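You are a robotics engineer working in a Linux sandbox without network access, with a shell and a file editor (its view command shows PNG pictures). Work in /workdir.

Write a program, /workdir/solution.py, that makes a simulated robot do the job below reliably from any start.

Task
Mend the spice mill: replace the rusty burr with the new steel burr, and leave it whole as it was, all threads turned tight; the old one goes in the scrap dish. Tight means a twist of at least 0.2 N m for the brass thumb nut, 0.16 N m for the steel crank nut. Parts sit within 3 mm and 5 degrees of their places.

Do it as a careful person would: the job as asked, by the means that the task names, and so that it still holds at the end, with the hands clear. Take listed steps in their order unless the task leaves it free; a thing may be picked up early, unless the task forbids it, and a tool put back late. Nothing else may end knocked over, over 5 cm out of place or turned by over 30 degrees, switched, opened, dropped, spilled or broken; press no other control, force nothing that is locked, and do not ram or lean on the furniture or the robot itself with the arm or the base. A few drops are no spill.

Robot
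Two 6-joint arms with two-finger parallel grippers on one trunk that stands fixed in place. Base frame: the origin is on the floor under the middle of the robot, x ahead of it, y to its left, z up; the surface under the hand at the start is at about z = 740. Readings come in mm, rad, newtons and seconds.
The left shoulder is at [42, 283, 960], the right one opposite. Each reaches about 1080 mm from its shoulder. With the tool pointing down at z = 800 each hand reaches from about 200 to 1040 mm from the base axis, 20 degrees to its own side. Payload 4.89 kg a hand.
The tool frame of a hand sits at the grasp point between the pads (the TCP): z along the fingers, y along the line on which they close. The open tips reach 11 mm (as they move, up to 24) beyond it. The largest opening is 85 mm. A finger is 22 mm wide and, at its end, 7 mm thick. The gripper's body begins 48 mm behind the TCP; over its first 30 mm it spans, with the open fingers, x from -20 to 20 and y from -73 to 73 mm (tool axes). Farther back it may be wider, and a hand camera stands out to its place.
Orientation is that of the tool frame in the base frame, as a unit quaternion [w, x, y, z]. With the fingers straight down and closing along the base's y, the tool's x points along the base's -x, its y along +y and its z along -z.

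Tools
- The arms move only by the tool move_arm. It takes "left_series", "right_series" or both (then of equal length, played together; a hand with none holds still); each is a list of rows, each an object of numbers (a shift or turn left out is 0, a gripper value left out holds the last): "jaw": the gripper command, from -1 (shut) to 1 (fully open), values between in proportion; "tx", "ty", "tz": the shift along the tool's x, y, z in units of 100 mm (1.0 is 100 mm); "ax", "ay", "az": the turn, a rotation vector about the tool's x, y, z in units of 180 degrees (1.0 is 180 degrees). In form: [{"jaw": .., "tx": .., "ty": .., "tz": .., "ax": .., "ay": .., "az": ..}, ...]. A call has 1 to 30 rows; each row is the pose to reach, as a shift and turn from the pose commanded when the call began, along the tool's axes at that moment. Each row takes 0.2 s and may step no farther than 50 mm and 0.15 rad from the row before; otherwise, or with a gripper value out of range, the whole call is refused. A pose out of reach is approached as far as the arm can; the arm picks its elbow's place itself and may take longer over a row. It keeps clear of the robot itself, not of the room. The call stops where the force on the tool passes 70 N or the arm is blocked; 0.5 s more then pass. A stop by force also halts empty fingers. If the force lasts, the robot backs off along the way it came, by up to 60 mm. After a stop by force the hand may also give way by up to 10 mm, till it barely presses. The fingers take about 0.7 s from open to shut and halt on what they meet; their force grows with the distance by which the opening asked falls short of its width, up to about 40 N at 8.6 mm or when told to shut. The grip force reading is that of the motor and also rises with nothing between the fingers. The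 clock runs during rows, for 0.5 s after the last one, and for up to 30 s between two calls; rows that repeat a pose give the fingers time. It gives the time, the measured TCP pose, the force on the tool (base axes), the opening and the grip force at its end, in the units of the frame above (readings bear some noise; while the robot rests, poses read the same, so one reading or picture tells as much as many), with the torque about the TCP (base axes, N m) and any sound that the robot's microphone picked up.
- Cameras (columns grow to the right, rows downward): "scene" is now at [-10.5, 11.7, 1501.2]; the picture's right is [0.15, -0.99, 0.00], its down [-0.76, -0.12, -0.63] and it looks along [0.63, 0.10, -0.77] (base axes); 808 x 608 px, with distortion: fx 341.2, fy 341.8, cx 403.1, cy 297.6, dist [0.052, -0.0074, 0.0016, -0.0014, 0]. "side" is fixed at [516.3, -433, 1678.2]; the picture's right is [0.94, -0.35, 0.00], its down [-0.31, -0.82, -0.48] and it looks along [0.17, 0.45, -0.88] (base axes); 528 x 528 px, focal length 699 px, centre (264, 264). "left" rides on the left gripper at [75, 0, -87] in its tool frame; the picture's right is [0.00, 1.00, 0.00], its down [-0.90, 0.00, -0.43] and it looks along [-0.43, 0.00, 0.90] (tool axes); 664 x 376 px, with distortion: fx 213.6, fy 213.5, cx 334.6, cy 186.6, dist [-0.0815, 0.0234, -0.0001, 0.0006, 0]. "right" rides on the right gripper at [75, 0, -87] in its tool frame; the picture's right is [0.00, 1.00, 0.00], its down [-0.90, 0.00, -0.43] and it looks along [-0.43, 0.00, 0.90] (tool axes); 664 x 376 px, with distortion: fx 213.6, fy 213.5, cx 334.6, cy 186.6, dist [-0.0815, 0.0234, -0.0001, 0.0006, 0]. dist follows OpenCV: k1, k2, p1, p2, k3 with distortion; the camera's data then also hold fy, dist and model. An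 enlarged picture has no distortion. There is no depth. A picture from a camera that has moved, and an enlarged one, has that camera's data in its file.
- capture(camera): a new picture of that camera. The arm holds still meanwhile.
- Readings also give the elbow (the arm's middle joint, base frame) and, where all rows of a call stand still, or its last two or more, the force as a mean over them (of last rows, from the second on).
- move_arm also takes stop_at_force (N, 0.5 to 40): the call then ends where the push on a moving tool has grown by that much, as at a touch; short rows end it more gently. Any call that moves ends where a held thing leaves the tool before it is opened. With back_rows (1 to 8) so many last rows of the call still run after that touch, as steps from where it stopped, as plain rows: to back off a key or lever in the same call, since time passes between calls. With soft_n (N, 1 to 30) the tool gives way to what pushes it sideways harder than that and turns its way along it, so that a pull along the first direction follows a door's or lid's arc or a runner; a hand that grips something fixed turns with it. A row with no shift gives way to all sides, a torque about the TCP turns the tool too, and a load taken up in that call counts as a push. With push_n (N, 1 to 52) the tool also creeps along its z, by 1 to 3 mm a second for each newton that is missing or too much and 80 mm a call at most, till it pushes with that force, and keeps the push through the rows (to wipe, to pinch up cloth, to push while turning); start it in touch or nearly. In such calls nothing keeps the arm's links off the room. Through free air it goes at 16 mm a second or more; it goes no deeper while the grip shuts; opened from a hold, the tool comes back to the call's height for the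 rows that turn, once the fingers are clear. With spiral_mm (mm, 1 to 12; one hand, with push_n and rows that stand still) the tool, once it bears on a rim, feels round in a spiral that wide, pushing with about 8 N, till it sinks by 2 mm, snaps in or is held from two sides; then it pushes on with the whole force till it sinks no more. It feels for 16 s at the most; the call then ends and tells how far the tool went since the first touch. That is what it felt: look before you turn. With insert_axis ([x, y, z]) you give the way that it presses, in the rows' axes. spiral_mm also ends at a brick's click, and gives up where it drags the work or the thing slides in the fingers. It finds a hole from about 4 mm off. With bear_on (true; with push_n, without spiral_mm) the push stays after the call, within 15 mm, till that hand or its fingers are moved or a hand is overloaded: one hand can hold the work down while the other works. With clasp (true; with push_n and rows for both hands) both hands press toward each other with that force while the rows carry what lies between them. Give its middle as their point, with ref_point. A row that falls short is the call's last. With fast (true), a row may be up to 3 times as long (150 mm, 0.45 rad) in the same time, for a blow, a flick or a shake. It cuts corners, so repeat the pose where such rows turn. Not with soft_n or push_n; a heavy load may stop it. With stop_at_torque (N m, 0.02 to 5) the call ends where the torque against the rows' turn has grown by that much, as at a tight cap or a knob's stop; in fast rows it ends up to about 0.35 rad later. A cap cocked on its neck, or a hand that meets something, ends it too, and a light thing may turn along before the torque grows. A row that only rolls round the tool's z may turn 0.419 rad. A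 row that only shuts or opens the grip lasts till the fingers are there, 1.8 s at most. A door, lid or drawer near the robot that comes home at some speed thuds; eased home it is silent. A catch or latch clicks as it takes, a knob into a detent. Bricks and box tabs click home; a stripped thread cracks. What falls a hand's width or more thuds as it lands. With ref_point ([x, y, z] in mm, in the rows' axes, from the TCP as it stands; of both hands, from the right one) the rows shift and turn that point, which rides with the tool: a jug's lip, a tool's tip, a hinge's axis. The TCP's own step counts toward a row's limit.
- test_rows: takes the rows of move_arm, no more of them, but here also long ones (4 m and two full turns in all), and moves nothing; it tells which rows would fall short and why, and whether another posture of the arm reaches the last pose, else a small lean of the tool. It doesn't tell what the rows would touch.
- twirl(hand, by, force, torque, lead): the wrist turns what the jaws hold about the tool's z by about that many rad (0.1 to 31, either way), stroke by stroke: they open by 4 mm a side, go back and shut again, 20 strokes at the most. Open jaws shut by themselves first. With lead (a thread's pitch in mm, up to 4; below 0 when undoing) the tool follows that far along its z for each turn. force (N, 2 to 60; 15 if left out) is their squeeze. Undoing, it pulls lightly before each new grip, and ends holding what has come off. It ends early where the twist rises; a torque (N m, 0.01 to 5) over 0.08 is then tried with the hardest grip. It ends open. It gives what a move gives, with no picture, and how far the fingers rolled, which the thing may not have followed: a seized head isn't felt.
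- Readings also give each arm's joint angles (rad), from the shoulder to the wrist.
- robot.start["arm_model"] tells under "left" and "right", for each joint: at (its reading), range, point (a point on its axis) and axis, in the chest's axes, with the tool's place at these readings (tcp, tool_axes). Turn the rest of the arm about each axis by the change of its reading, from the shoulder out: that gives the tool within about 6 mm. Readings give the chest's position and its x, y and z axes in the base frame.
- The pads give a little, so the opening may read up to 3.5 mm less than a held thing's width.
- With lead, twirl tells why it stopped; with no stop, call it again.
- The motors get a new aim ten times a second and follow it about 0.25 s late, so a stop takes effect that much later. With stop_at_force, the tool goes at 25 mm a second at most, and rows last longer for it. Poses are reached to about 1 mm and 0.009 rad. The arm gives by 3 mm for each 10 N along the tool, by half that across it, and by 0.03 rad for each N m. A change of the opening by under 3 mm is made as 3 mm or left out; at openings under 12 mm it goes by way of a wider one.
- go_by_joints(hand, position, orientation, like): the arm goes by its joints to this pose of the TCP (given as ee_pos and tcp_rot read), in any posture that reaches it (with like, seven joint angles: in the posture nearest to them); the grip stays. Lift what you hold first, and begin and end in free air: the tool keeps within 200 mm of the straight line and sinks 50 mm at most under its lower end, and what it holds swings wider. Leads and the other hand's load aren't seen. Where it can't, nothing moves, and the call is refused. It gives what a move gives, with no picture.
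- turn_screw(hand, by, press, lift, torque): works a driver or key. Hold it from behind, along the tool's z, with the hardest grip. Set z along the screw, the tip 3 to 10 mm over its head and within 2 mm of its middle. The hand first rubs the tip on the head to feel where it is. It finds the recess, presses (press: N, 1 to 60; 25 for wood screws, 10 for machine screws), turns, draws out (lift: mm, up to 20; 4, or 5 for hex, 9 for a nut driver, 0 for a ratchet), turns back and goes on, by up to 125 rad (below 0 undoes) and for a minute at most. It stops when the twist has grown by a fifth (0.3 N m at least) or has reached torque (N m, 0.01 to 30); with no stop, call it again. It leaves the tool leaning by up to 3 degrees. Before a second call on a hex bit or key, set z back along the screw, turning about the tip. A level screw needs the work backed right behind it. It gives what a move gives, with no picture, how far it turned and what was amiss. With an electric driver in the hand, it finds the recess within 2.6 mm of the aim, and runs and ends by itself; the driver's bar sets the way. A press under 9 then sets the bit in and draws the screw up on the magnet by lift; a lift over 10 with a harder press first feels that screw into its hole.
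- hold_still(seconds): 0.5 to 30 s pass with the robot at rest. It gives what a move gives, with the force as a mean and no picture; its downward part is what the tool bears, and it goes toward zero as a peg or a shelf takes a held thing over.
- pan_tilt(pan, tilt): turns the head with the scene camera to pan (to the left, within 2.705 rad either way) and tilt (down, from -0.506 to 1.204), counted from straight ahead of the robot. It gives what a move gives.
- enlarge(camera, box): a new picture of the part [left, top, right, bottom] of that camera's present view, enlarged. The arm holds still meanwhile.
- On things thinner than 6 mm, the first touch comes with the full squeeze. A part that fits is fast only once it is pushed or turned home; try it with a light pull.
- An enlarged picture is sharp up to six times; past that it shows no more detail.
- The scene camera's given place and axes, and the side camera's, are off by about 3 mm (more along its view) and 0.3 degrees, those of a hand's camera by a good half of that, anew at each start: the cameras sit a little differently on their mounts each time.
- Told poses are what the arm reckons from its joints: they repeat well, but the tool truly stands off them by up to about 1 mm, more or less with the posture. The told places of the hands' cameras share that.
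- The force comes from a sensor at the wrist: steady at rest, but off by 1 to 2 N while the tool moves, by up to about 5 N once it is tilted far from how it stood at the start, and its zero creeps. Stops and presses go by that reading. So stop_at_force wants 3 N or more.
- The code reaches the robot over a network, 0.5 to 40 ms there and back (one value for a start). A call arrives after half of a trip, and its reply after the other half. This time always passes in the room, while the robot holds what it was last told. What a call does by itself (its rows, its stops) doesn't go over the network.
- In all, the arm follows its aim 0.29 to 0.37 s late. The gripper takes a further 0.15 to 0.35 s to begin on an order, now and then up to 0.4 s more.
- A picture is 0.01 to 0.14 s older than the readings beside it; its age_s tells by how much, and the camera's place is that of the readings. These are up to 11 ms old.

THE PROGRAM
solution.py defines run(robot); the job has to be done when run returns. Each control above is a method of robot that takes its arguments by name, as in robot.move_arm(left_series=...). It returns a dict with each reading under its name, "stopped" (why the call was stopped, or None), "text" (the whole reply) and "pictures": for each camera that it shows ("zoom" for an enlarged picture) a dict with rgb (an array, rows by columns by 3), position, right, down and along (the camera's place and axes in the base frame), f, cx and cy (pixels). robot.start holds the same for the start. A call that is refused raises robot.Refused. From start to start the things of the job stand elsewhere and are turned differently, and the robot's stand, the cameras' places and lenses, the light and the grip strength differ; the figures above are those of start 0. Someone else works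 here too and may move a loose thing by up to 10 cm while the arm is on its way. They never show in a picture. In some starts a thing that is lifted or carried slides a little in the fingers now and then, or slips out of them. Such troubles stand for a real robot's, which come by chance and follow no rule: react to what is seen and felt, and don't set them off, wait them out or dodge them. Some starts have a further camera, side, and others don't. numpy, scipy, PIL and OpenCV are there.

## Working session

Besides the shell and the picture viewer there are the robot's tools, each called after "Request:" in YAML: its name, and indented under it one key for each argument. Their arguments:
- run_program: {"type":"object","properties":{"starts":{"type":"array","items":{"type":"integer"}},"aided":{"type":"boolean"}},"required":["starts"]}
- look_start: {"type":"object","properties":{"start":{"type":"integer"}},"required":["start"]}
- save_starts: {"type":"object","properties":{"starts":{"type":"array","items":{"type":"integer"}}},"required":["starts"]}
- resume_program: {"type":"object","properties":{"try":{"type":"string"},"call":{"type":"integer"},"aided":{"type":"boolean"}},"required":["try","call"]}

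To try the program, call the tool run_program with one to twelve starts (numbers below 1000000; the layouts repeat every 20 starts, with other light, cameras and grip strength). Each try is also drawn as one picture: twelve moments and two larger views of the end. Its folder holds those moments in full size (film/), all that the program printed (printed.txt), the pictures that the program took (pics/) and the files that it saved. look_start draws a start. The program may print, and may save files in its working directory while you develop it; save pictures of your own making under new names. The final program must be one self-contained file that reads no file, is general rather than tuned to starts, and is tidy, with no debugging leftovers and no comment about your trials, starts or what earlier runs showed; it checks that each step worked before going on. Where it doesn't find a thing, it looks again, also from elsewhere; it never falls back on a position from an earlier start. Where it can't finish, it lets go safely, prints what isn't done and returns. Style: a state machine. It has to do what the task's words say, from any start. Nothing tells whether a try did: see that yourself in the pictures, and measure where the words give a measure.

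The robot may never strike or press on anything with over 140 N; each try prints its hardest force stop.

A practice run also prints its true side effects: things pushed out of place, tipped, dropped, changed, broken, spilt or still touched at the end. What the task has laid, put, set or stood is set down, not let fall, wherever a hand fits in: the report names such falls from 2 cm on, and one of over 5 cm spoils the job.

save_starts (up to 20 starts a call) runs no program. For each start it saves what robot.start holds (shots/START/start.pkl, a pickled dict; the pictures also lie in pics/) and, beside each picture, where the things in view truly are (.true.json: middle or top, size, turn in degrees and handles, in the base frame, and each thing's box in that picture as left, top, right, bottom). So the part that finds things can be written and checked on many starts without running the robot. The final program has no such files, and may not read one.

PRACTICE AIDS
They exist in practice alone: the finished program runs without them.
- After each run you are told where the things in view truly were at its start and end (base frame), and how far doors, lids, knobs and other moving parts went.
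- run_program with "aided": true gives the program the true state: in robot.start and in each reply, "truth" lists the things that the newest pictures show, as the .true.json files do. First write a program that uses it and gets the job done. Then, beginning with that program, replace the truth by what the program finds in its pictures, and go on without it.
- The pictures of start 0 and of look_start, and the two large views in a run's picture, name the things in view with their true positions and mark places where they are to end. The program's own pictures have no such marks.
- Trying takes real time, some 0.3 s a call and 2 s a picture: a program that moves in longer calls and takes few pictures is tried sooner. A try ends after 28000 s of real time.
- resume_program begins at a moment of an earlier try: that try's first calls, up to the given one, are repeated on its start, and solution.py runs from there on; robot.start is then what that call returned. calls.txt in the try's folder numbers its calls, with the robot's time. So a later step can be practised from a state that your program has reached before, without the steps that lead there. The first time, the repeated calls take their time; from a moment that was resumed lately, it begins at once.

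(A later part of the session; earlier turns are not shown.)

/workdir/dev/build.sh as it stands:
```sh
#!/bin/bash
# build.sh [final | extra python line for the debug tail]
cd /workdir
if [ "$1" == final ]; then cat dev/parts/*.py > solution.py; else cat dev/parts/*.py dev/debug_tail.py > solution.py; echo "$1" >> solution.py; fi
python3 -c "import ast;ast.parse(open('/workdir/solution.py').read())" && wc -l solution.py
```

```bash
cd /workdir; cut -c1-200 runs/016_start0/debug.txt | tail -n +12 | head -150
```

```text
== FIND steel crank nut #24 65s cpu 44
   fit MILL (527.9 77.8 740.0 y25.6 t0.0) sup 0.79 d [ 0.11 -0.07  0.  ] dyaw 0.1 pics [27]
== UNSCREW steel crank nut #27 72s cpu 44
   #29 75s l rows 7 {'stop_at_for': 6} (528.1 77.4 945.8 y179.8 t0.0) w -2.75 F [ 0.5  0.5 -0.3] Tz 0.01 op 37.8 
   #30 79s l rows 15  (527.6 76.4 947.1 y135.0 t0.1) w 2.76 F [-2.6 -2.8 -0.5] Tz -0.03 op 27.3 
   #31 83s l rows 15  (528.4 77.5 946.8 y179.5 t0.1) w -2.75 F [ 0.   0.5 -0.9] Tz 0.00 op 36.3 
   #32 87s l rows 15  (527.5 76.4 948.3 y135.1 t0.2) w 2.76 F [-2.9 -2.4  0.5] Tz -0.02 op 28.1 
   #33 92s l rows 15  (528.7 77.6 947.6 y179.5 t0.1) w -2.75 F [ 0.2  0.3 -0.7] Tz 0.02 op 36.7 
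   #34 96s l rows 15  (527.4 76.5 948.8 y134.7 t0.3) w 2.75 F [-2.1 -2.3 -0.6] Tz -0.04 op 27.3 
   #35 100s l rows 15  (528.4 77.2 948.5 y179.3 t0.2) w -2.75 F [ 0.   0.1 -0.2] Tz -0.01 op 35.9 
   #36 104s l rows 15  (527.7 76.0 949.8 y135.0 t0.3) w 2.76 F [ 1.2 -2.5 -0.6] Tz -0.03 op 28.1 
   #37 108s l rows 15  (528.1 77.3 949.7 y179.5 t0.1) w -2.75 F [ 0.6  0.4 -0.5] Tz -0.03 op 36.7 
   #38 112s l rows 15  (528.0 76.2 950.7 y135.0 t0.3) w 2.76 F [ 0.5 -2.4 -0.5] Tz -0.04 op 27.3 
   #39 116s l rows 15  (528.3 77.0 950.5 y179.4 t0.1) w -2.75 F [ 0.   0.3 -0.3] Tz 0.00 op 36.3 
   #40 120s l rows 15  (527.7 76.3 951.8 y135.1 t0.3) w 2.76 F [-2.  -2.8 -0.3] Tz -0.02 op 28.1 
   #41 125s l rows 15  (528.2 77.4 951.4 y179.8 t0.4) w -2.75 F [0.5 0.3 0. ] Tz 0.00 op 36.7 
   #42 129s l rows 15  (528.1 76.7 952.4 y134.9 t0.5) w 2.75 F [-1.9 -2.1  0. ] Tz 0.00 op 26.9 
   #43 133s l rows 15  (528.1 77.0 952.3 y179.2 t0.2) w -2.75 F [ 0.3  0.8 -0.2] Tz 0.01 op 35.9 
   #44 137s l rows 15  (528.1 76.6 952.5 y134.8 t0.3) w 2.75 F [-2.1 -1.2 -0.4] Tz -0.01 op 28.1 
   #45 138s l rows 1 {'stop_at_for': 4} (528.0 77.0 955.3 y134.5 t0.2) w 2.75 F [ 0.  -0.2 -0.8] Tz -0.01 op 28.1 
   #46 139s l rows 1 {'stop_at_for': 4} (527.8 77.1 959.0 y134.5 t0.2) w 2.75 F [-0.4  0.1 -0.8] Tz -0.02 op 28.1 
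== SET_DOWN steel crank nut #47 140s cpu 44
   #51 149s l rows 6 {'stop_at_for': 4.0} (520.7 -135.9 765.1 y30.2 t0.3) w 1.22 F [ 0.3  0.1 -0.1] Tz 0.00 op 28.1 row 6 (left hand): the force on the tool changed by as much as w
   #52 150s l rows 1  (520.7 -135.9 765.1 y30.2 t0.3) w 1.22 F [ 0.2  0.  -0.1] Tz 0.01 op 39.8 
   fit STEEL_NUT (522.3 -135.4 740.0 y30.2 t0.0) sup 0.66 d [ 1.6   0.57 -0.  ] dyaw -0.0 pics [54]
== NEXT_STEP steel crank nut #54 151s cpu 44
== FIND crank #54 151s cpu 44
   fit MILL (527.7 78.0 740.0 y25.6 t0.0) sup 0.77 d [-0.25  0.15  0.  ] dyaw -0.1 pics [56]
== PICK crank #56 154s cpu 44
   #58 158s l rows 8 {'stop_at_for': 6} (527.5 77.3 934.5 y25.4 t0.3) w 0.85 F [-0.3  0.2 -0.1] Tz 0.02 op 46.8 
   #59 159s l rows 1  (527.5 77.4 934.4 y25.2 t0.3) w 0.84 F [-0.3  0.8  0.2] Tz 0.03 op 30.8 
== SET_DOWN crank #60 160s cpu 44
   #64 168s l rows 6 {'stop_at_for': 4.0} (488.9 -270.1 765.9 y-32.3 t0.6) w 0.29 F [0.5 0.1 0.7] Tz 0.00 op 30.8 row 6 (left hand): the force on the tool changed by as much as w
   #65 169s l rows 1  (488.9 -270.1 765.9 y-32.3 t0.6) w 0.29 F [ 0.4  0.  -0.1] Tz 0.01 op 43.3 
   fit CRANK (489.2 -269.0 740.0 y148.1 t0.0) sup 0.87 d [-0.12  1.09  0.  ] dyaw 0.3 pics [67]
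== NEXT_STEP crank #67 171s cpu 45
== FIND brass thumb nut #67 171s cpu 45
   fit MILL (527.4 77.4 740.0 y25.4 t0.0) sup 0.77 d [-0.27 -0.58  0.  ] dyaw -0.2 pics [70]
== UNSCREW brass thumb nut #70 175s cpu 45
   #72 179s l rows 8 {'stop_at_for': 6} (492.0 152.7 870.0 y-174.2 t0.3) w -2.75 F [-0.2  0.2 -0.1] Tz 0.00 op 35.9 
   #73 183s l rows 15  (491.8 151.2 871.1 y141.0 t0.2) w 2.75 F [ 1.3 -2.9  0.1] Tz -0.01 op 26.1 
   #74 187s l rows 15  (491.7 152.1 871.4 y-174.7 t0.3) w -2.76 F [-0.2  0.1  0.5] Tz -0.01 op 34.7 
   #75 191s l rows 15  (491.4 151.4 872.1 y140.8 t0.4) w 2.75 F [ 1.1 -2.7 -0.6] Tz -0.04 op 25.4 
   #76 195s l rows 15  (491.5 152.2 872.3 y-174.4 t0.0) w -2.75 F [-0.2  0.5  0. ] Tz 0.00 op 35.1 
   #77 199s l rows 15  (491.3 151.7 873.2 y140.7 t0.2) w 2.75 F [-2.4 -4.3  0.2] Tz -0.01 op 26.1 
   #78 204s l rows 15  (492.1 152.3 873.1 y-174.4 t0.1) w -2.75 F [-0.2  0.3 -0.2] Tz -0.01 op 34.7 
   #79 208s l rows 15  (491.8 151.3 874.2 y141.0 t0.4) w 2.75 F [-0.2 -2.8  0. ] Tz -0.03 op 25.4 
   #80 212s l rows 15  (491.8 152.5 874.3 y-174.5 t0.1) w -2.76 F [-0.3 -0.4  0. ] Tz 0.00 op 35.1 
   #81 216s l rows 15  (492.1 151.3 875.2 y141.0 t0.3) w 2.75 F [ 0.5 -3.1 -0.2] Tz -0.02 op 26.1 
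   #82 220s l rows 15  (492.0 152.2 874.9 y-174.4 t0.3) w -2.75 F [-0.5 -0.2 -0.7] Tz 0.01 op 34.7 
   #83 224s l rows 15  (491.8 151.6 875.9 y141.2 t0.4) w 2.75 F [-0.6 -3.7 -0.5] Tz -0.01 op 25.4 
   #84 228s l rows 15  (491.7 152.4 875.5 y-174.6 t0.0) w -2.76 F [ 0.  -0.3 -0.1] Tz -0.02 op 35.1 
   #85 232s l rows 15  (492.0 152.0 877.0 y140.7 t0.3) w 2.74 F [-0.4 -0.4 -0.5] Tz 0.00 op 26.1 
   #86 233s l rows 1 {'stop_at_for': 4} (492.2 151.9 878.8 y140.6 t0.3) w 2.74 F [ 0.2 -0.2 -1. ] Tz 0.00 op 26.1 
   #87 234s l rows 1 {'stop_at_for': 4} (492.0 152.0 882.7 y140.6 t0.3) w 2.74 F [-0.2  0.  -0.5] Tz 0.02 op 26.1 
== SET_DOWN brass thumb nut #88 235s cpu 45
   #92 244s l rows 6 {'stop_at_for': 4.0} (474.5 285.5 765.9 y30.2 t0.3) w 0.53 F [-0.3 -0.3 -0.4] Tz 0.01 op 26.1 row 5 (left hand): the force on the tool changed by as much as w
   #93 245s l rows 1  (474.5 285.5 765.9 y30.2 t0.3) w 0.53 F [-0.2 -0.2 -0.2] Tz 0.01 op 37.8 
   fit BRASS_NUT (475.1 286.3 740.0 y30.2 t0.0) sup 0.61 d [0.71 0.76 0.  ] dyaw -0.0 pics [95]
== NEXT_STEP brass thumb nut #95 246s cpu 45
== FIND brass thumb nut #95 246s cpu 45
   fit MILL (526.9 78.3 740.0 y25.3 t0.0) sup 0.73 d [-0.57  0.87  0.  ] dyaw -0.1 pics [99]
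== UNSCREW brass thumb nut #99 252s cpu 46
   #101 256s l rows 8 {'stop_at_for': 6} (561.1 4.2 872.9 y174.4 t0.3) w -2.75 F [ 0.3 -0.5 -0.4] Tz 0.00 op 37.8 
   #102 260s l rows 15  (561.3 3.9 873.8 y129.4 t0.5) w 2.75 F [ 0.6 -0.4 -0.3] Tz -0.01 op 25.4 
   #103 264s l rows 15  (561.1 4.1 873.8 y174.3 t0.1) w -2.75 F [0.1 0.3 0.1] Tz 0.02 op 35.1 
   #104 268s l rows 15  (561.0 4.0 874.8 y129.4 t0.6) w 2.75 F [-0.1 -0.2 -0.4] Tz -0.01 op 26.1 
   #105 272s l rows 15  (561.0 3.8 874.5 y174.3 t0.3) w -2.75 F [-0.1  0.2  0.4] Tz 0.00 op 34.7 
   #106 276s l rows 15  (561.4 4.1 875.6 y129.6 t0.6) w 2.75 F [ 2.9 -0.4  0. ] Tz -0.01 op 25.4 
   #107 280s l rows 15  (561.2 3.9 875.4 y174.3 t0.3) w -2.75 F [ 0.1 -0.2  0.1] Tz -0.01 op 35.1 
   #108 284s l rows 15  (561.5 3.9 876.1 y129.4 t0.6) w 2.75 F [ 0.4 -0.2  0.1] Tz -0.01 op 26.1 
   #109 288s l rows 15  (561.2 3.8 875.9 y174.0 t0.1) w -2.76 F [-0.1 -0.1  0.1] Tz 0.02 op 34.7 
   #110 292s l rows 15  (561.0 4.1 877.1 y129.4 t0.5) w 2.75 F [-1.3  0.2  0.4] Tz 0.02 op 25.4 
   #111 296s l rows 15  (560.7 4.1 876.8 y174.0 t0.2) w -2.76 F [0.1 0.7 0.1] Tz 0.01 op 35.1 
   #112 300s l rows 15  (560.8 4.2 877.6 y129.3 t0.6) w 2.75 F [-1.6 -0.6 -0.1] Tz 0.00 op 26.1 
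   #113 305s l rows 15  (560.7 4.1 877.9 y174.3 t0.4) w -2.75 F [ 0.2 -0.3 -0.1] Tz 0.00 op 34.7 
   #114 309s l rows 15  (560.9 4.0 878.9 y129.6 t0.3) w 2.75 F [0.3 0.  0.4] Tz 0.00 op 25.4 
   #115 310s l rows 1 {'stop_at_for': 4} (560.7 4.2 880.8 y129.4 t0.3) w 2.75 F [ 0.3  0.1 -0.6] Tz 0.00 op 25.4 
   #116 310s l rows 1 {'stop_at_for': 4} (560.9 4.1 884.8 y129.4 t0.3) w 2.75 F [ 0.3 -0.3 -0.5] Tz -0.01 op 25.4 
== SET_DOWN brass thumb nut #117 312s cpu 46
   #121 319s l rows 6 {'stop_at_for': 4.0} (714.5 -0.5 770.9 y60.0 t0.3) w 1.45 F [-0.1  0.   0.2] Tz 0.02 op 25.4 row 5 (left hand): the force on the tool changed by as much as w
   #122 320s l rows 1  (714.5 -0.5 770.9 y60.0 t0.3) w 1.45 F [-0.4  0.   0.6] Tz 0.01 op 38.2 
   fit BRASS_NUT (715.0 -1.1 740.0 y60.0 t0.0) sup 0.69 d [ 0.35 -0.55  0.  ] dyaw 0.0 pics [124]
== NEXT_STEP brass thumb nut #124 321s cpu 46
== FIND hopper #124 321s cpu 46
   fit MILL (527.7 78.1 740.0 y25.4 t0.0) sup 0.81 d [ 0.88 -0.18  0.  ] dyaw 0.1 pics [126]
== PICK hopper #126 324s cpu 46
   #128 327s l rows 7 {'stop_at_for': 6} (528.0 79.3 912.9 y25.3 t0.2) w 0.84 F [-0.1 -0.3  0.3] Tz 0.01 op 46.4 
   #129 329s l rows 1  (528.1 79.1 913.0 y25.3 t0.2) w 0.84 F [ 0.7 -1.3 -0.1] Tz -0.01 op 30.0 
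== SET_DOWN hopper #130 331s cpu 46
   #134 338s l rows 6 {'stop_at_for': 4.0} (491.6 451.1 816.4 y59.7 t0.3) w 0.66 F [-0.2 -0.2 -1.6] Tz 0.02 op 30.0 row 4 (left hand): the force on the tool changed by as much as w
   #135 340s l rows 1  (491.6 451.2 816.5 y59.7 t0.3) w 0.66 F [-0.4 -0.1  0.9] Tz 0.03 op 42.5 
   fit HOPPER (491.3 450.6 740.0 y62.4 t0.0) sup 0.69 d [0.39 0.25 0.  ] dyaw 2.6 pics [137]
== NEXT_STEP hopper #137 341s cpu 46
== FIND rusty burr #137 341s cpu 46
   fit MILL (527.9 78.3 740.0 y25.3 t0.0) sup 0.80 d [0.15 0.25 0.  ] dyaw -0.0 pics [139]
== PICK rusty burr #139 344s cpu 47
   #141 347s l rows 7 {'stop_at_for': 6} (528.1 78.3 908.3 y-65.0 t0.3) w -0.73 F [0.2 0.4 0.9] Tz 0.03 op 35.1 
   #142 348s l rows 1  (527.1 78.0 908.2 y-65.0 t0.3) w -0.73 F [-2.9 -1.3  1. ] Tz 0.02 op 18.7 
== SET_DOWN rusty burr #143 350s cpu 47
   #147 358s l rows 6 {'stop_at_for': 4.0} (659.0 -149.8 810.2 y-60.7 t0.3) w -0.46 F [ 0.2  0.1 -1.5] Tz 0.02 op 18.7 row 5 (left hand): the force on the tool changed by as much as w
   #148 359s l rows 1  (659.0 -149.8 810.3 y-60.7 t0.3) w -0.46 F [0.2 0.1 0.6] Tz 0.02 op 31.6 
   fit BURR (659.9 -149.3 744.0 y-151.2 t0.0) sup 0.80 d [0.91 0.55 0.  ] dyaw -0.5 pics [150]
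== NEXT_STEP rusty burr #150 360s cpu 47
== FIND steel burr #150 360s cpu 47
   fit BURR (571.7 326.6 739.7 y-26.9 t0.3) sup 0.84 d [-0.09 -0.04 -0.  ] dyaw 0.0 pics [152]
== PICK steel burr #152 364s cpu 47
   #154 367s l rows 7 {'stop_at_for': 6} (574.4 326.3 805.3 y-27.3 t0.2) w -0.55 F [ 0.4 -0.1  0.1] Tz 0.02 op 35.1 
   #155 368s l rows 1  (574.5 326.3 805.3 y-27.3 t0.3) w -0.55 F [ 0.3 -0.4 -0.1] Tz 0.01 op 18.7 
== FIT_IN steel burr #156 370s cpu 47
   fit BURR (529.2 78.6 953.9 y-64.9 t0.4) sup 0.75 d [ 0.36 -0.01 -0.43] dyaw 0.2 pics [158]
   fit MILL (528.1 78.4 740.0 y25.3 t0.0) sup 0.76 d [0.25 0.08 0.  ] dyaw -0.1 pics [158]
   #160 375s l rows 21 {'stop_at_for': 4.0} (528.6 75.7 996.3 y-65.9 t0.4) w -0.75 F [ 0.1 -0.5 -2.3] Tz -0.01 op 18.7 row 4 (left hand): the force on the tool changed by as much as w
   #161 387s l rows 3 {'push_n': 6, 'spiral_mm': 4} (527.4 74.4 916.4 y-66.1 t1.7) w -0.74 F [ 1.  -1.1 -2.7] Tz 0.02 op 18.7 
   #162 388s l rows 3 {'stop_at_for': 4.0} (527.2 74.6 907.9 y-66.1 t1.7) w -0.74 F [ 0.3 -0.7 -2.1] Tz 0.02 op 18.7 row 3 (left hand): the force on the tool changed by as much as w
   #163 389s l rows 1  (527.1 74.6 908.0 y-66.1 t2.1) w -0.73 F [0.3 0.2 0.4] Tz 0.01 op 31.2 
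   fit MILL (528.2 78.3 740.0 y25.3 t0.0) sup 0.79 d [ 0.01 -0.16  0.  ] dyaw -0.0 pics [165]
   fit BURR (528.2 78.7 842.4 y-150.8 t0.1) sup 0.78 d [0.04 0.4  0.38] dyaw 4.3 pics [165]
== NEXT_STEP steel burr #165 390s cpu 47
== FIND hopper #165 390s cpu 47
   fit HOPPER (491.2 450.3 740.0 y62.5 t0.0) sup 0.70 d [-0.09 -0.22  0.  ] dyaw 0.1 pics [168]
== PICK hopper #168 394s cpu 47
   #170 398s l rows 7 {'stop_at_for': 6} (491.3 450.9 812.2 y62.6 t0.3) w 0.71 F [-0.1 -0.5  0.6] Tz 0.03 op 46.4 
   #171 400s l rows 1  (491.2 450.9 812.3 y62.6 t0.4) w 0.71 F [-0.6 -0.7  0.6] Tz 0.01 op 30.0 
== FIT_IN hopper #172 401s cpu 47
   fit HOPPER (527.7 78.5 951.5 y27.5 t0.7) sup 0.70 d [-0.31  0.11 -3.41] dyaw 2.0 pics [174]
   fit MILL (528.0 78.6 740.0 y25.3 t0.0) sup 0.75 d [-0.13  0.36  0.  ] dyaw 0.0 pics [174]
   #176 411s l rows 21 {'stop_at_for': 4.0} (529.0 79.2 918.2 y23.5 t0.3) w 0.81 F [ 0.   0.2 -1.9] Tz 0.01 op 30.0 row 21 (left hand): the force on the tool changed by as much as 
   #177 412s l rows 1  (529.1 79.3 918.3 y23.5 t0.3) w 0.81 F [0.5 0.5 0.2] Tz 0.00 op 42.5 
   fit MILL (528.2 78.7 740.0 y25.4 t0.0) sup 0.79 d [0.16 0.09 0.  ] dyaw 0.1 pics [179]
   fit HOPPER (528.3 78.8 842.4 y25.5 t0.3) sup 0.74 d [0.1  0.12 0.41] dyaw 0.0 pics [179]
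== NEXT_STEP hopper #179 413s cpu 48
== FIND brass thumb nut #179 413s cpu 48
   fit BRASS_NUT (715.5 -0.6 740.0 y60.0 t0.0) sup 0.61 d [ 0.52  0.52 -0.  ] dyaw 0.0 pics [182]
== PICK brass thumb nut #182 417s cpu 48
   #184 420s l rows 7 {'stop_at_for': 6} (715.5 0.0 766.4 y-22.6 t0.1) w 0.00 F [0.1 0.2 1. ] Tz 0.03 op 42.5 
   #185 422s l rows 1  (715.5 0.0 766.4 y-22.6 t0.1) w 0.00 F [-0.1 -0.2  1.1] Tz 0.02 op 25.7 
== FIT_IN brass thumb nut #186 424s cpu 48
   fit BRASS_NUT (564.3 4.9 877.5 y60.0 t1.6) sup 0.60 d [ 0.72 -0.26 -1.48] dyaw -0.0 pics [188]
   fit MILL (528.1 78.6 740.0 y25.6 t0.0) sup 0.76 d [-0.05 -0.09  0.  ] dyaw 0.2 pics [188]
   #190 429s l rows 4 {'stop_at_for': 4.0} (563.7 5.0 884.0 y-22.6 t1.6) w 0.09 F [0.7 0.3 0.7] Tz 0.02 op 25.7 row 4 (left hand): the force on the tool changed by as much as w
   #191 434s l rows 3 {'push_n': 6, 'spiral_mm': 4} (562.5 2.3 877.2 y-22.6 t1.4) w 0.09 F [0.3 0.6 0.9] Tz 0.02 op 25.7 row 3 (left hand): it sank and bears again, or is held from two 
   #192 435s l rows 1 {'stop_at_for': 4.0} (562.5 2.4 877.2 y-22.6 t1.5) w 0.09 F [0.  0.6 0.9] Tz 0.02 op 25.7 row 1 (left hand): the force on the tool changed by as much as w
== SCREW_ON brass thumb nut #192 435s cpu 48
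   #193 436s l rows 1  (562.5 2.3 877.2 y-22.6 t1.5) w 0.09 F [0.  0.4 0.6] Tz 0.02 op 35.5 
   #196 440s l rows 1  (562.3 1.9 877.3 y129.4 t0.2) w 2.75 F [0.2 0.1 0. ] Tz 0.00 op 25.7 
   #197 445s l rows 14 {'push_n': 3, 'stop_at_tor': 0.1} (561.9 2.9 876.1 y174.3 t0.3) w -2.75 F [-3.5  2.3  2.4] Tz 0.05 op 25.4 
   #198 449s l rows 15  (562.6 2.4 875.5 y129.9 t0.0) w 2.76 F [0.2 0.4 0.2] Tz 0.02 op 34.7 
   #199 455s l rows 15 {'stop_at_tor': 0.08} (562.8 2.9 874.5 y174.6 t0.2) w -2.75 F [0.3 0.5 0.4] Tz 0.03 op 26.1 
   #200 459s l rows 15  (562.4 2.6 874.4 y129.8 t0.0) w 2.75 F [-0.1  0.5  0.1] Tz 0.02 op 35.1 
```

```bash
cd /workdir
cut -c1-200 runs/016_start1/debug.txt | tail -n 28 | head -14; tail -5 runs/016_start1/calls.txt | cut -c1-200; for s in 0 2 3; do echo start $s; grep -E "^== (SET_DOWN|FIT_IN)|force on the tool|spiral|fit (STEEL|BRASS|CRANK|HOPPER|BURR)" runs/016_start$s/debug.txt | tail -n +3 | cut -c1-150 | sed 's/rows [0-9]* //; s/stop_at_for/f/; s/row .*//; s/pics.*//' > /tmp/s$s.txt; done; grep -A2 "== SET_DOWN" /tmp/s2.txt /tmp/s3.txt -h | grep -v "^--" | grep -v fit | paste - - | cut -c1-170;  grep -A1 "== FIT_IN" /tmp/s0.txt /tmp/s2.txt /tmp/s3.txt -h | grep fit
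```

```text
   #52 148s l rows 1  (745.1 90.2 765.1 y90.1 t0.3) w 1.85 F [-1.1 -0.8  0.2] Tz 0.01 op 39.6 
   fit STEEL_NUT (745.8 90.6 740.0 y90.1 t0.0) sup 0.66 d [ 0.62  0.47 -0.  ] dyaw 0.0 pics [54]
== NEXT_STEP steel crank nut #54 150s cpu 43
== FIND crank #54 150s cpu 43
   fit MILL (550.6 7.1 740.0 y-10.5 t0.0) sup 0.80 d [ 0.31  0.17 -0.  ] dyaw 0.1 pics [56]
== PICK crank #56 153s cpu 44
   #58 156s l rows 7 {'stop_at_for': 6} (550.8 8.2 935.1 y-11.1 t0.4) w 0.29 F [-0.8 -0.4 -0.2] Tz 0.01 op 47.6 
   #59 158s l rows 1  (550.8 7.2 935.1 y-11.1 t0.3) w 0.29 F [-1.6 -3.3  0.7] Tz 0.01 op 30.8 
== SET_DOWN crank #60 159s cpu 44
   SOUND heard: thud
   #62 163s l rows 7  (534.5 -239.4 872.9 y-39.9 t0.6) w 0.08 F [-1.2 -0.7  0.4] Tz 0.02 op 0.0 row 4 (left hand): the held thing left the tool; the commanded p
crank: stopped in row 4 (left hand): the held thing left the tool; the commanded pose is now the measured one
== RECOVER crank #62 163s cpu 44
== GIVE_UP crank #62 163s cpu 44
58 156.3 s move_arm
59 157.8 s move_arm
60 159.3 s move_arm
61 161.6 s move_arm
62 162.9 s move_arm
start 0
start 2
start 3
== SET_DOWN steel crank nut #47 142s cpu 44	   #51 150s l {'f': 4.0} (580.3 75.3 765.3 y60.0 t0.2) w 1.42 F [0.3 0.1 1.6] Tz 0.00 op 26.8 
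== SET_DOWN crank #60 162s cpu 45	   #64 170s l {'f': 4.0} (384.8 -256.0 765.5 y-25.0 t0.6) w 0.51 F [0.2 0.1 1.4] Tz 0.00 op 30.8 
== SET_DOWN brass thumb nut #88 239s cpu 45	   #92 248s l {'f': 4.0} (400.6 209.9 766.2 y29.8 t0.4) w 0.73 F [-0.1 -0.6  1.4] Tz 0.01 op 26.0 
== SET_DOWN brass thumb nut #116 316s cpu 46	   #120 324s l {'f': 4.0} (595.7 -14.2 766.4 y60.3 t0.1) w 1.54 F [ 0.  -0.1  1.6] Tz 0.00 op 26.0 
== SET_DOWN hopper #129 336s cpu 47	   #133 344s l {'f': 4.0} (386.8 421.2 811.8 y29.3 t0.5) w 0.09 F [ 0.1 -0.1 -0.7] Tz 0.00 op 30.0 
== SET_DOWN rusty burr #142 358s cpu 47	   #146 365s l {'f': 4.0} (574.2 -190.0 808.2 y-59.6 t0.6) w -0.33 F [-0.1 -0.7 -1. ] Tz 0.01 op 18.8 
== SET_DOWN steel crank nut #46 140s cpu 44	   #50 148s l {'f': 4.0} (534.9 435.4 764.9 y60.0 t0.1) w 0.73 F [ 0.4 -0.3  0.7] Tz 0.03 op 27.3 
== SET_DOWN crank #59 160s cpu 44	   #63 167s l {'f': 4.0} (489.8 570.4 765.3 y70.0 t0.3) w 0.59 F [-0.1 -0.8  1.6] Tz 0.01 op 30.9 
== SET_DOWN brass thumb nut #87 234s cpu 45	   #91 242s l {'f': 4.0} (492.0 74.6 765.7 y60.0 t0.2) w 1.48 F [-0.4 -0.4  0. ] Tz 0.02 op 26.0 
== SET_DOWN brass thumb nut #115 309s cpu 46	   #119 318s l {'f': 4.0} (490.4 -15.2 765.8 y30.0 t0.3) w 1.10 F [-0.3  0.   0.3] Tz 0.03 op 25.6 
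== SET_DOWN hopper #128 331s cpu 46	   #132 341s l {'f': 4.0} (535.8 -149.2 812.0 y-60.1 t0.1) w -0.36 F [ 0.   0.1 -1.6] Tz 0.04 op 30.0 
== SET_DOWN rusty burr #141 354s cpu 47	   #145 361s l {'f': 4.0} (638.5 28.2 809.4 y-29.4 t0.5) w -0.11 F [-0.2 -0.2 -1.8] Tz 0.04 op 18.9 
   fit BURR (529.2 78.6 953.9 y-64.9 t0.4) sup 0.75 d [ 0.36 -0.01 -0.43] dyaw 0.2 
   fit HOPPER (527.7 78.5 951.5 y27.5 t0.7) sup 0.70 d [-0.31  0.11 -3.41] dyaw 2.0 
   fit BRASS_NUT (564.3 4.9 877.5 y60.0 t1.6) sup 0.60 d [ 0.72 -0.26 -1.48] dyaw -0.0 
   fit BRASS_NUT (491.2 151.7 877.9 y7.3 t2.5) sup 0.63 d [ 0.77  0.21 -1.18] dyaw 0.1 
   fit CRANK (527.7 78.7 955.6 y-152.4 t1.1) sup 0.81 d [-0.25 -0.26  0.65] dyaw 0.8 
   fit STEEL_NUT (525.9 79.7 954.8 y52.0 t0.6) sup 0.65 d [ 0.8   0.13 -0.18] dyaw -0.0 
   fit BURR (383.4 5.1 953.5 y-58.2 t0.4) sup 0.72 d [ 0.29 -0.14 -1.58] dyaw -0.0 
   fit HOPPER (382.2 6.4 955.9 y32.6 t0.5) sup 0.64 d [ 0.18 -0.43 -0.02] dyaw 0.1 
   fit BRASS_NUT (425.8 -63.2 878.9 y45.3 t0.8) sup 0.63 d [-0.47  0.07  0.13] dyaw 0.0 
   fit BRASS_NUT (337.6 74.4 878.2 y14.7 t3.4) sup 0.70 d [ 0.26 -0.16 -1.14] dyaw 0.1 
   fit CRANK (383.6 6.9 955.4 y-143.9 t1.9) sup 0.76 d [-1.2  -1.3   0.74] dyaw 1.9 
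   fit STEEL_NUT (381.3 7.2 953.9 y45.0 t0.6) sup 0.64 d [ 0.52 -0.5  -0.94] dyaw 0.0 
   fit BURR (616.9 244.1 954.1 y-19.8 t0.3) sup 0.79 d [-0.17  0.14 -0.67] dyaw 0.1 
   fit HOPPER (615.7 245.1 955.8 y70.0 t0.3) sup 0.70 d [-0.94  1.38  0.44] dyaw -0.1 
   fit BRASS_NUT (694.5 216.6 878.5 y47.9 t0.9) sup 0.60 d [ 0.24  0.18 -0.21] dyaw -0.0 
   fit BRASS_NUT (538.9 270.6 878.7 y78.4 t1.3) sup 0.65 d [ 0.15  0.15 -0.16] dyaw -0.0 
   fit CRANK (616.3 244.1 955.3 y-106.4 t1.9) sup 0.81 d [-1.16 -0.25  0.34] dyaw 2.5 
   fit STEEL_NUT (617.2 244.7 954.0 y33.4 t2.6) sup 0.72 d [-0.37  0.4  -0.44] dyaw 0.1 
```

View /workdir/runs/016_start1/film.png

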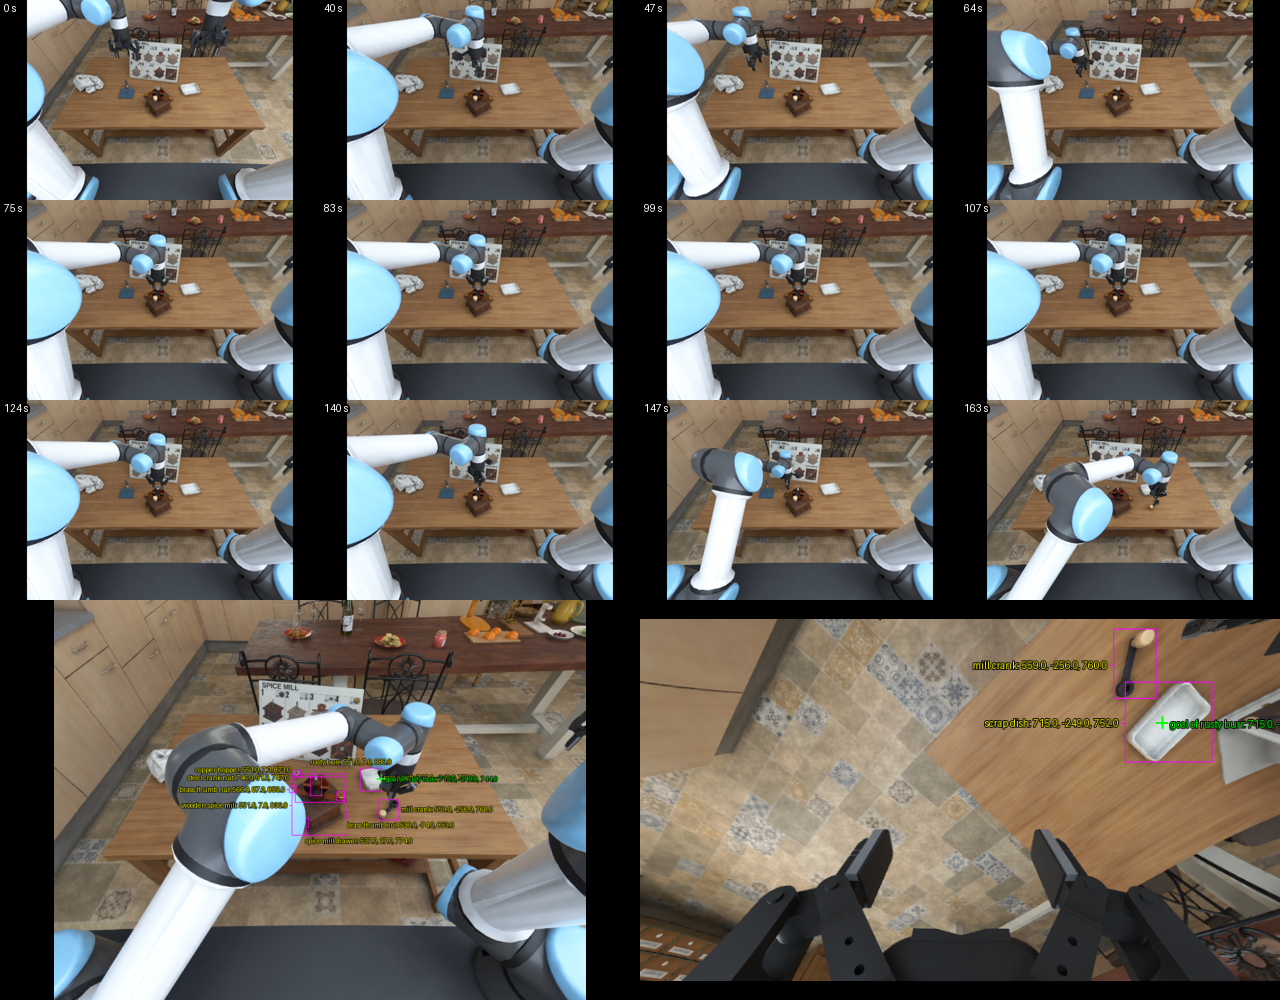

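```bash
cd /workdir && wc -l dev/parts/*.py dev/*.py dev/*.sh && cat dev/build.sh && cat dev/parts/10_geometry.py dev/parts/20_models.py
```

```text
  175 dev/parts/10_geometry.py
   63 dev/parts/20_models.py
  254 dev/parts/30_vision.py
  181 dev/parts/40_arm.py
   86 dev/parts/50_world.py
  519 dev/parts/60_job.py
   82 dev/base.py
   96 dev/debug_tail.py
   36 dev/lib.py
   10 dev/m1.py
   29 dev/m2.py
   19 dev/m3.py
   14 dev/mos.py
   15 dev/t1.py
   11 dev/t2.py
   16 dev/t3.py
   23 dev/t4.py
   16 dev/t5.py
   73 dev/vis.py
    5 dev/build.sh
    2 dev/last.sh
 1725 total
#!/bin/bash
# build.sh [final | extra python line for the debug tail]
cd /workdir
if [ "$1" == final ]; then cat dev/parts/*.py > solution.py; else cat dev/parts/*.py dev/debug_tail.py > solution.py; echo "$1" >> solution.py; fi
python3 -c "import ast;ast.parse(open('/workdir/solution.py').read())" && wc -l solution.py
import math
from dataclasses import dataclass, field
from enum import Enum, auto
from itertools import islice

import cv2
import numpy as np
from scipy import ndimage
from scipy.spatial.transform import Rotation

TABLE_Z = 740.0
UP = np.array([0.0, 0.0, 1.0])


# ---------------------------------------------------------------- poses

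def pose(x=0.0, y=0.0, z=0.0, yaw=0.0, pitch=0.0, roll=0.0):
    """A 4 x 4 pose that rolls about x, pitches about y, yaws about z and shifts."""
    result = np.eye(4)
    result[:3, :3] = Rotation.from_euler("ZYX", [yaw, pitch, roll]).as_matrix()
    result[:3, 3] = x, y, z
    return result


def twist(shift, turn):
    """The pose with this shift and this rotation vector."""
    result = pose(*shift)
    result[:3, :3] = Rotation.from_rotvec(turn).as_matrix()
    return result


def turn_of(frame):
    return Rotation.from_matrix(frame[:3, :3]).as_rotvec()


def inverse(frame):
    return np.linalg.inv(frame)


def carry(frame, points):
    return np.asarray(points) @ frame[:3, :3].T + frame[:3, 3]


def yaw_of(frame):
    return math.atan2(frame[1, 0], frame[0, 0])


def tilt_of(frame):
    return math.acos(np.clip(frame[2, 2], -1, 1))


def apart(first, second):
    """Level distance between two poses."""
    return float(np.linalg.norm(first[:2, 3] - second[:2, 3]))


def wrap(angle, period=math.tau):
    return (angle + period / 2) % period - period / 2


def unit(vectors):
    return vectors / np.maximum(np.linalg.norm(vectors, axis=-1, keepdims=True), 1e-9)


def spread(length, step, least=1):
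    """Evenly spaced fractions of a length, about one for each step."""
    count = max(least, round(length / step))
    return (np.arange(count) + 0.5) / count


def line(start, end, step):
    """Points along a straight edge, each with the edge's direction."""
    way = np.subtract(end, start)
    points = start + spread(np.linalg.norm(way), step)[:, None] * way
    return np.hstack([points, np.broadcast_to(unit(way), points.shape)])


# ---------------------------------------------------------------- solids

class Block:
    """A box. The weight tells how far its edges can be trusted in a picture."""

    def __init__(self, x, y, z, weight=1.0):
        spans = [(-span, span) if np.isscalar(span) else span for span in (x, y, z)]
        self.low, self.high = np.array(spans, float).T
        self.weight = weight

    def edges(self, eye, step):
        corners = np.array([np.where(side, self.high, self.low) for side in np.ndindex(2, 2, 2)])
        return np.vstack([line(corners[k], corners[k | bit], step)
                          for k in range(8) for bit in (1, 2, 4) if not k & bit])

    def hides(self, points, rays):
        rays = np.where(np.abs(rays) < 1e-9, 1e-9, rays)
        near, far = (self.low + 0.2 - points) / rays, (self.high - 0.2 - points) / rays
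        return np.maximum(near, far).min(1) > np.maximum(np.minimum(near, far).max(1), 0)

    def distance(self, points):
        outside = np.maximum(self.low - points, points - self.high)
        return np.linalg.norm(np.maximum(outside, 0), axis=1) + np.minimum(outside.max(1), 0)


class Lathe:
    """A closed profile of (radius, height) corners, turned about z."""

    def __init__(self, *profile, weight=1.0, smooth=False):
        self.start = np.array(profile, float)
        self.way = np.roll(self.start, -1, axis=0) - self.start
        self.normal = unit(self.way[:, ::-1] * [1, -1])
        self.level = (self.normal * self.start).sum(1)
        self.weight, self.smooth = weight, smooth

    def edges(self, eye, step):
        found = [np.empty((0, 6))]
        off_axis, bearing = math.hypot(eye[0], eye[1]), math.atan2(eye[1], eye[0])
        for (r, z), (dr, dz), (nr, nz), level in zip(self.start, self.way, self.normal, self.level):
            if r > 0 and not self.smooth:
                angle = math.tau * spread(math.tau * r, step, least=8)
                c, s = np.cos(angle), np.sin(angle)
                found.append(np.column_stack([r * c, r * s, 0 * c + z, -s, c, 0 * c]))
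            if r + dr + r > 0 and abs(level - nz * eye[2]) < abs(nr) * off_axis:
                half = math.acos((level - nz * eye[2]) / (nr * off_axis))
                for angle in (bearing - half, bearing + half):
                    out = np.array([math.cos(angle), math.sin(angle), 0])
                    found.append(line(r * out + z * UP, (r + dr) * out + (z + dz) * UP, step))
        return np.vstack(found)

    def hides(self, points, rays):
        (x, y, z), (dx, dy, dz) = points.T[..., None], rays.T[..., None]
        nr, nz = self.normal.T
        rest = self.level - nz * z
        a = nr ** 2 * (dx * dx + dy * dy) - (nz * dz) ** 2
        b = nr ** 2 * (x * dx + y * dy) + rest * nz * dz
        square = b * b - a * (nr ** 2 * (x * x + y * y) - rest ** 2)
        root = np.sqrt(np.maximum(square, 0))
        t = (np.stack([root, -root]) - b) / np.where(np.abs(a) < 1e-9, 1e-9, a)
        dr = np.hypot(x + t * dx, y + t * dy) - self.start[:, 0]
        dh = z + t * dz - self.start[:, 1]
        along = (dr * self.way[:, 0] + dh * self.way[:, 1]) / (self.way ** 2).sum(1)
        on_face = (np.abs(dr * nr + dh * nz) < 1e-3) & (along >= 0) & (along <= 1)
        return (on_face & (t > 0.5)).any((0, 2))

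    def distance(self, points):
        offset = np.column_stack([np.hypot(points[:, 0], points[:, 1]), points[:, 2]])[:, None] - self.start
        along = np.clip((offset * self.way).sum(2) / (self.way ** 2).sum(1), 0, 1)
        return np.linalg.norm(offset - along[..., None] * self.way, axis=2).min(1)


def ring(inner, outer, low, high, weight=1.0):
    return Lathe((inner, low), (outer, low), (outer, high), (inner, high), weight=weight)


def shape(*items):
    """A shape is a list of (solid, pose); a bare solid stands at the origin."""
    return [item if isinstance(item, tuple) else (item, np.eye(4)) for item in items]


def placed(solids, frame):
    return [(solid, frame @ own) for solid, own in solids]


def distance_to(solids, points):
    """How far each point is from the nearest solid."""
    gaps = [solid.distance(carry(inverse(own), points)) for solid, own in solids]
    return np.min(gaps, axis=0) if gaps else np.full(len(points), np.inf)


def hidden(solids, points, eye):
    """Which points can't be seen from the eye."""
    result = np.zeros(len(points), bool)
    rays = unit(eye - points)
    for solid, own in solids:
        rest = ~result
        result[rest] = solid.hides((points[rest] - own[:3, 3]) @ own[:3, :3], rays[rest] @ own[:3, :3])
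    return result


# ---------------------------------------------------------------- the things of the job
# Millimetres, with z up from each thing's foot. The mill's studs and the hopper's tabs lie along y.

STUD_Y = 82.3
PLATE_TOP, SPINDLE_TOP = 102.0, 193.0
CASE = pose(yaw=math.pi / 4)

MILL = shape(
    (Block(72.3, 72.3, (2, 9), 0.2), CASE),
    (Block(65.0, 65.0, (9, 93), 0.0), CASE),
    (Block(74.9, 74.9, (93, 100), 0.5), CASE),
    ring(20.9, 26.6, 102, 108.9),
    Lathe((0, 102), (4, 102), (4, 192), (0, 193)),
    *[(Lathe((0, 102), (3, 102), (3, 116), (0, 117)), pose(y=y)) for y in (-STUD_Y, STUD_Y)])

BURR = shape(
    Lathe((4.6, 0), (18.5, 0), (11.2, 22), (4.6, 22), weight=0.4),
    Lathe((4.6, 22), (9.5, 22), (9.5, 66.6), (4.6, 66.6), weight=0.7),
    Block(6.35, 6.35, (66.6, 77), 1.5),
    ring(0, 4.6, 76.9, 77, 1.0))

HOPPER = shape(
    Lathe((27.5, 0), (30, 0), (30, 12), (43, 45.5), (41.1, 45.5), (27.5, 12)),
    ring(10.1, 15.1, 38, 63),
    *[(solid, pose(yaw=yaw)) for yaw in (0, math.pi) for solid in (
        Block(5, (14, 40), (38, 41.4), 0.5),
        Block(11, (28, 93), (0, 2.5)))],
    *[(ring(0, 3.8, 2.4, 2.5, 0.5), pose(y=y)) for y in (-STUD_Y, STUD_Y)])

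CRANK = shape(
    ring(0, 15.7, 0, 11),
    Block(6.62, 6.62, (10.9, 11)),
    Block((14, 78), 6.9, (0, 3.8)),
    (Lathe((0, 4), (7.5, 4), (7.5, 12), (13, 21), (13, 32), (9, 36), (0, 36), weight=0.3), pose(x=78)))

STEEL_NUT = shape(ring(4, 13.7, 4, 14), ring(4, 10, 0, 4, 0.5))
BRASS_NUT = shape(ring(3, 12.8, 0, 16))

DISH = shape(
    *[(Block(58, (45, 50), (0, 25)), pose(yaw=yaw)) for yaw in (0, math.pi)],
    *[(Block((65, 70), 38, (0, 25)), pose(yaw=yaw)) for yaw in (0, math.pi)],
    Block(66, 46, (0, 4), 0.0))

BOARD = shape(Block(55, 50, (0, 7.5)), ring(0, 3.5, 8, 20, 0.5))

LEAFLET = shape((Block(212, 0.5, (0, 303)), pose(y=-90, roll=-0.524)), Block(212, (-90, 100), (0, 1), 0.5))


def tip_reach(opening):
    """How far the finger tips stand beyond the TCP."""
    return float(np.interp(opening, [0, 30, 60, 85], [24.5, 23.5, 19, 11]))


def gripper(opening):
    """Fingers and palm in the tool frame."""
    tip, pad = tip_reach(opening), opening / 2
    finger = (Block(11, (pad, pad + 7), (tip - 38, tip)),
              Block(13, (pad + 5, pad + 16), (tip - 46, tip - 11)),
              Block(19, (max(pad - 5, 0), pad + 30), (-78, tip - 38)))
    return shape(*[(solid, pose(yaw=yaw)) for yaw in (0, math.pi) for solid in finger],
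                 Block(20, 45, (-78, -48)))
```

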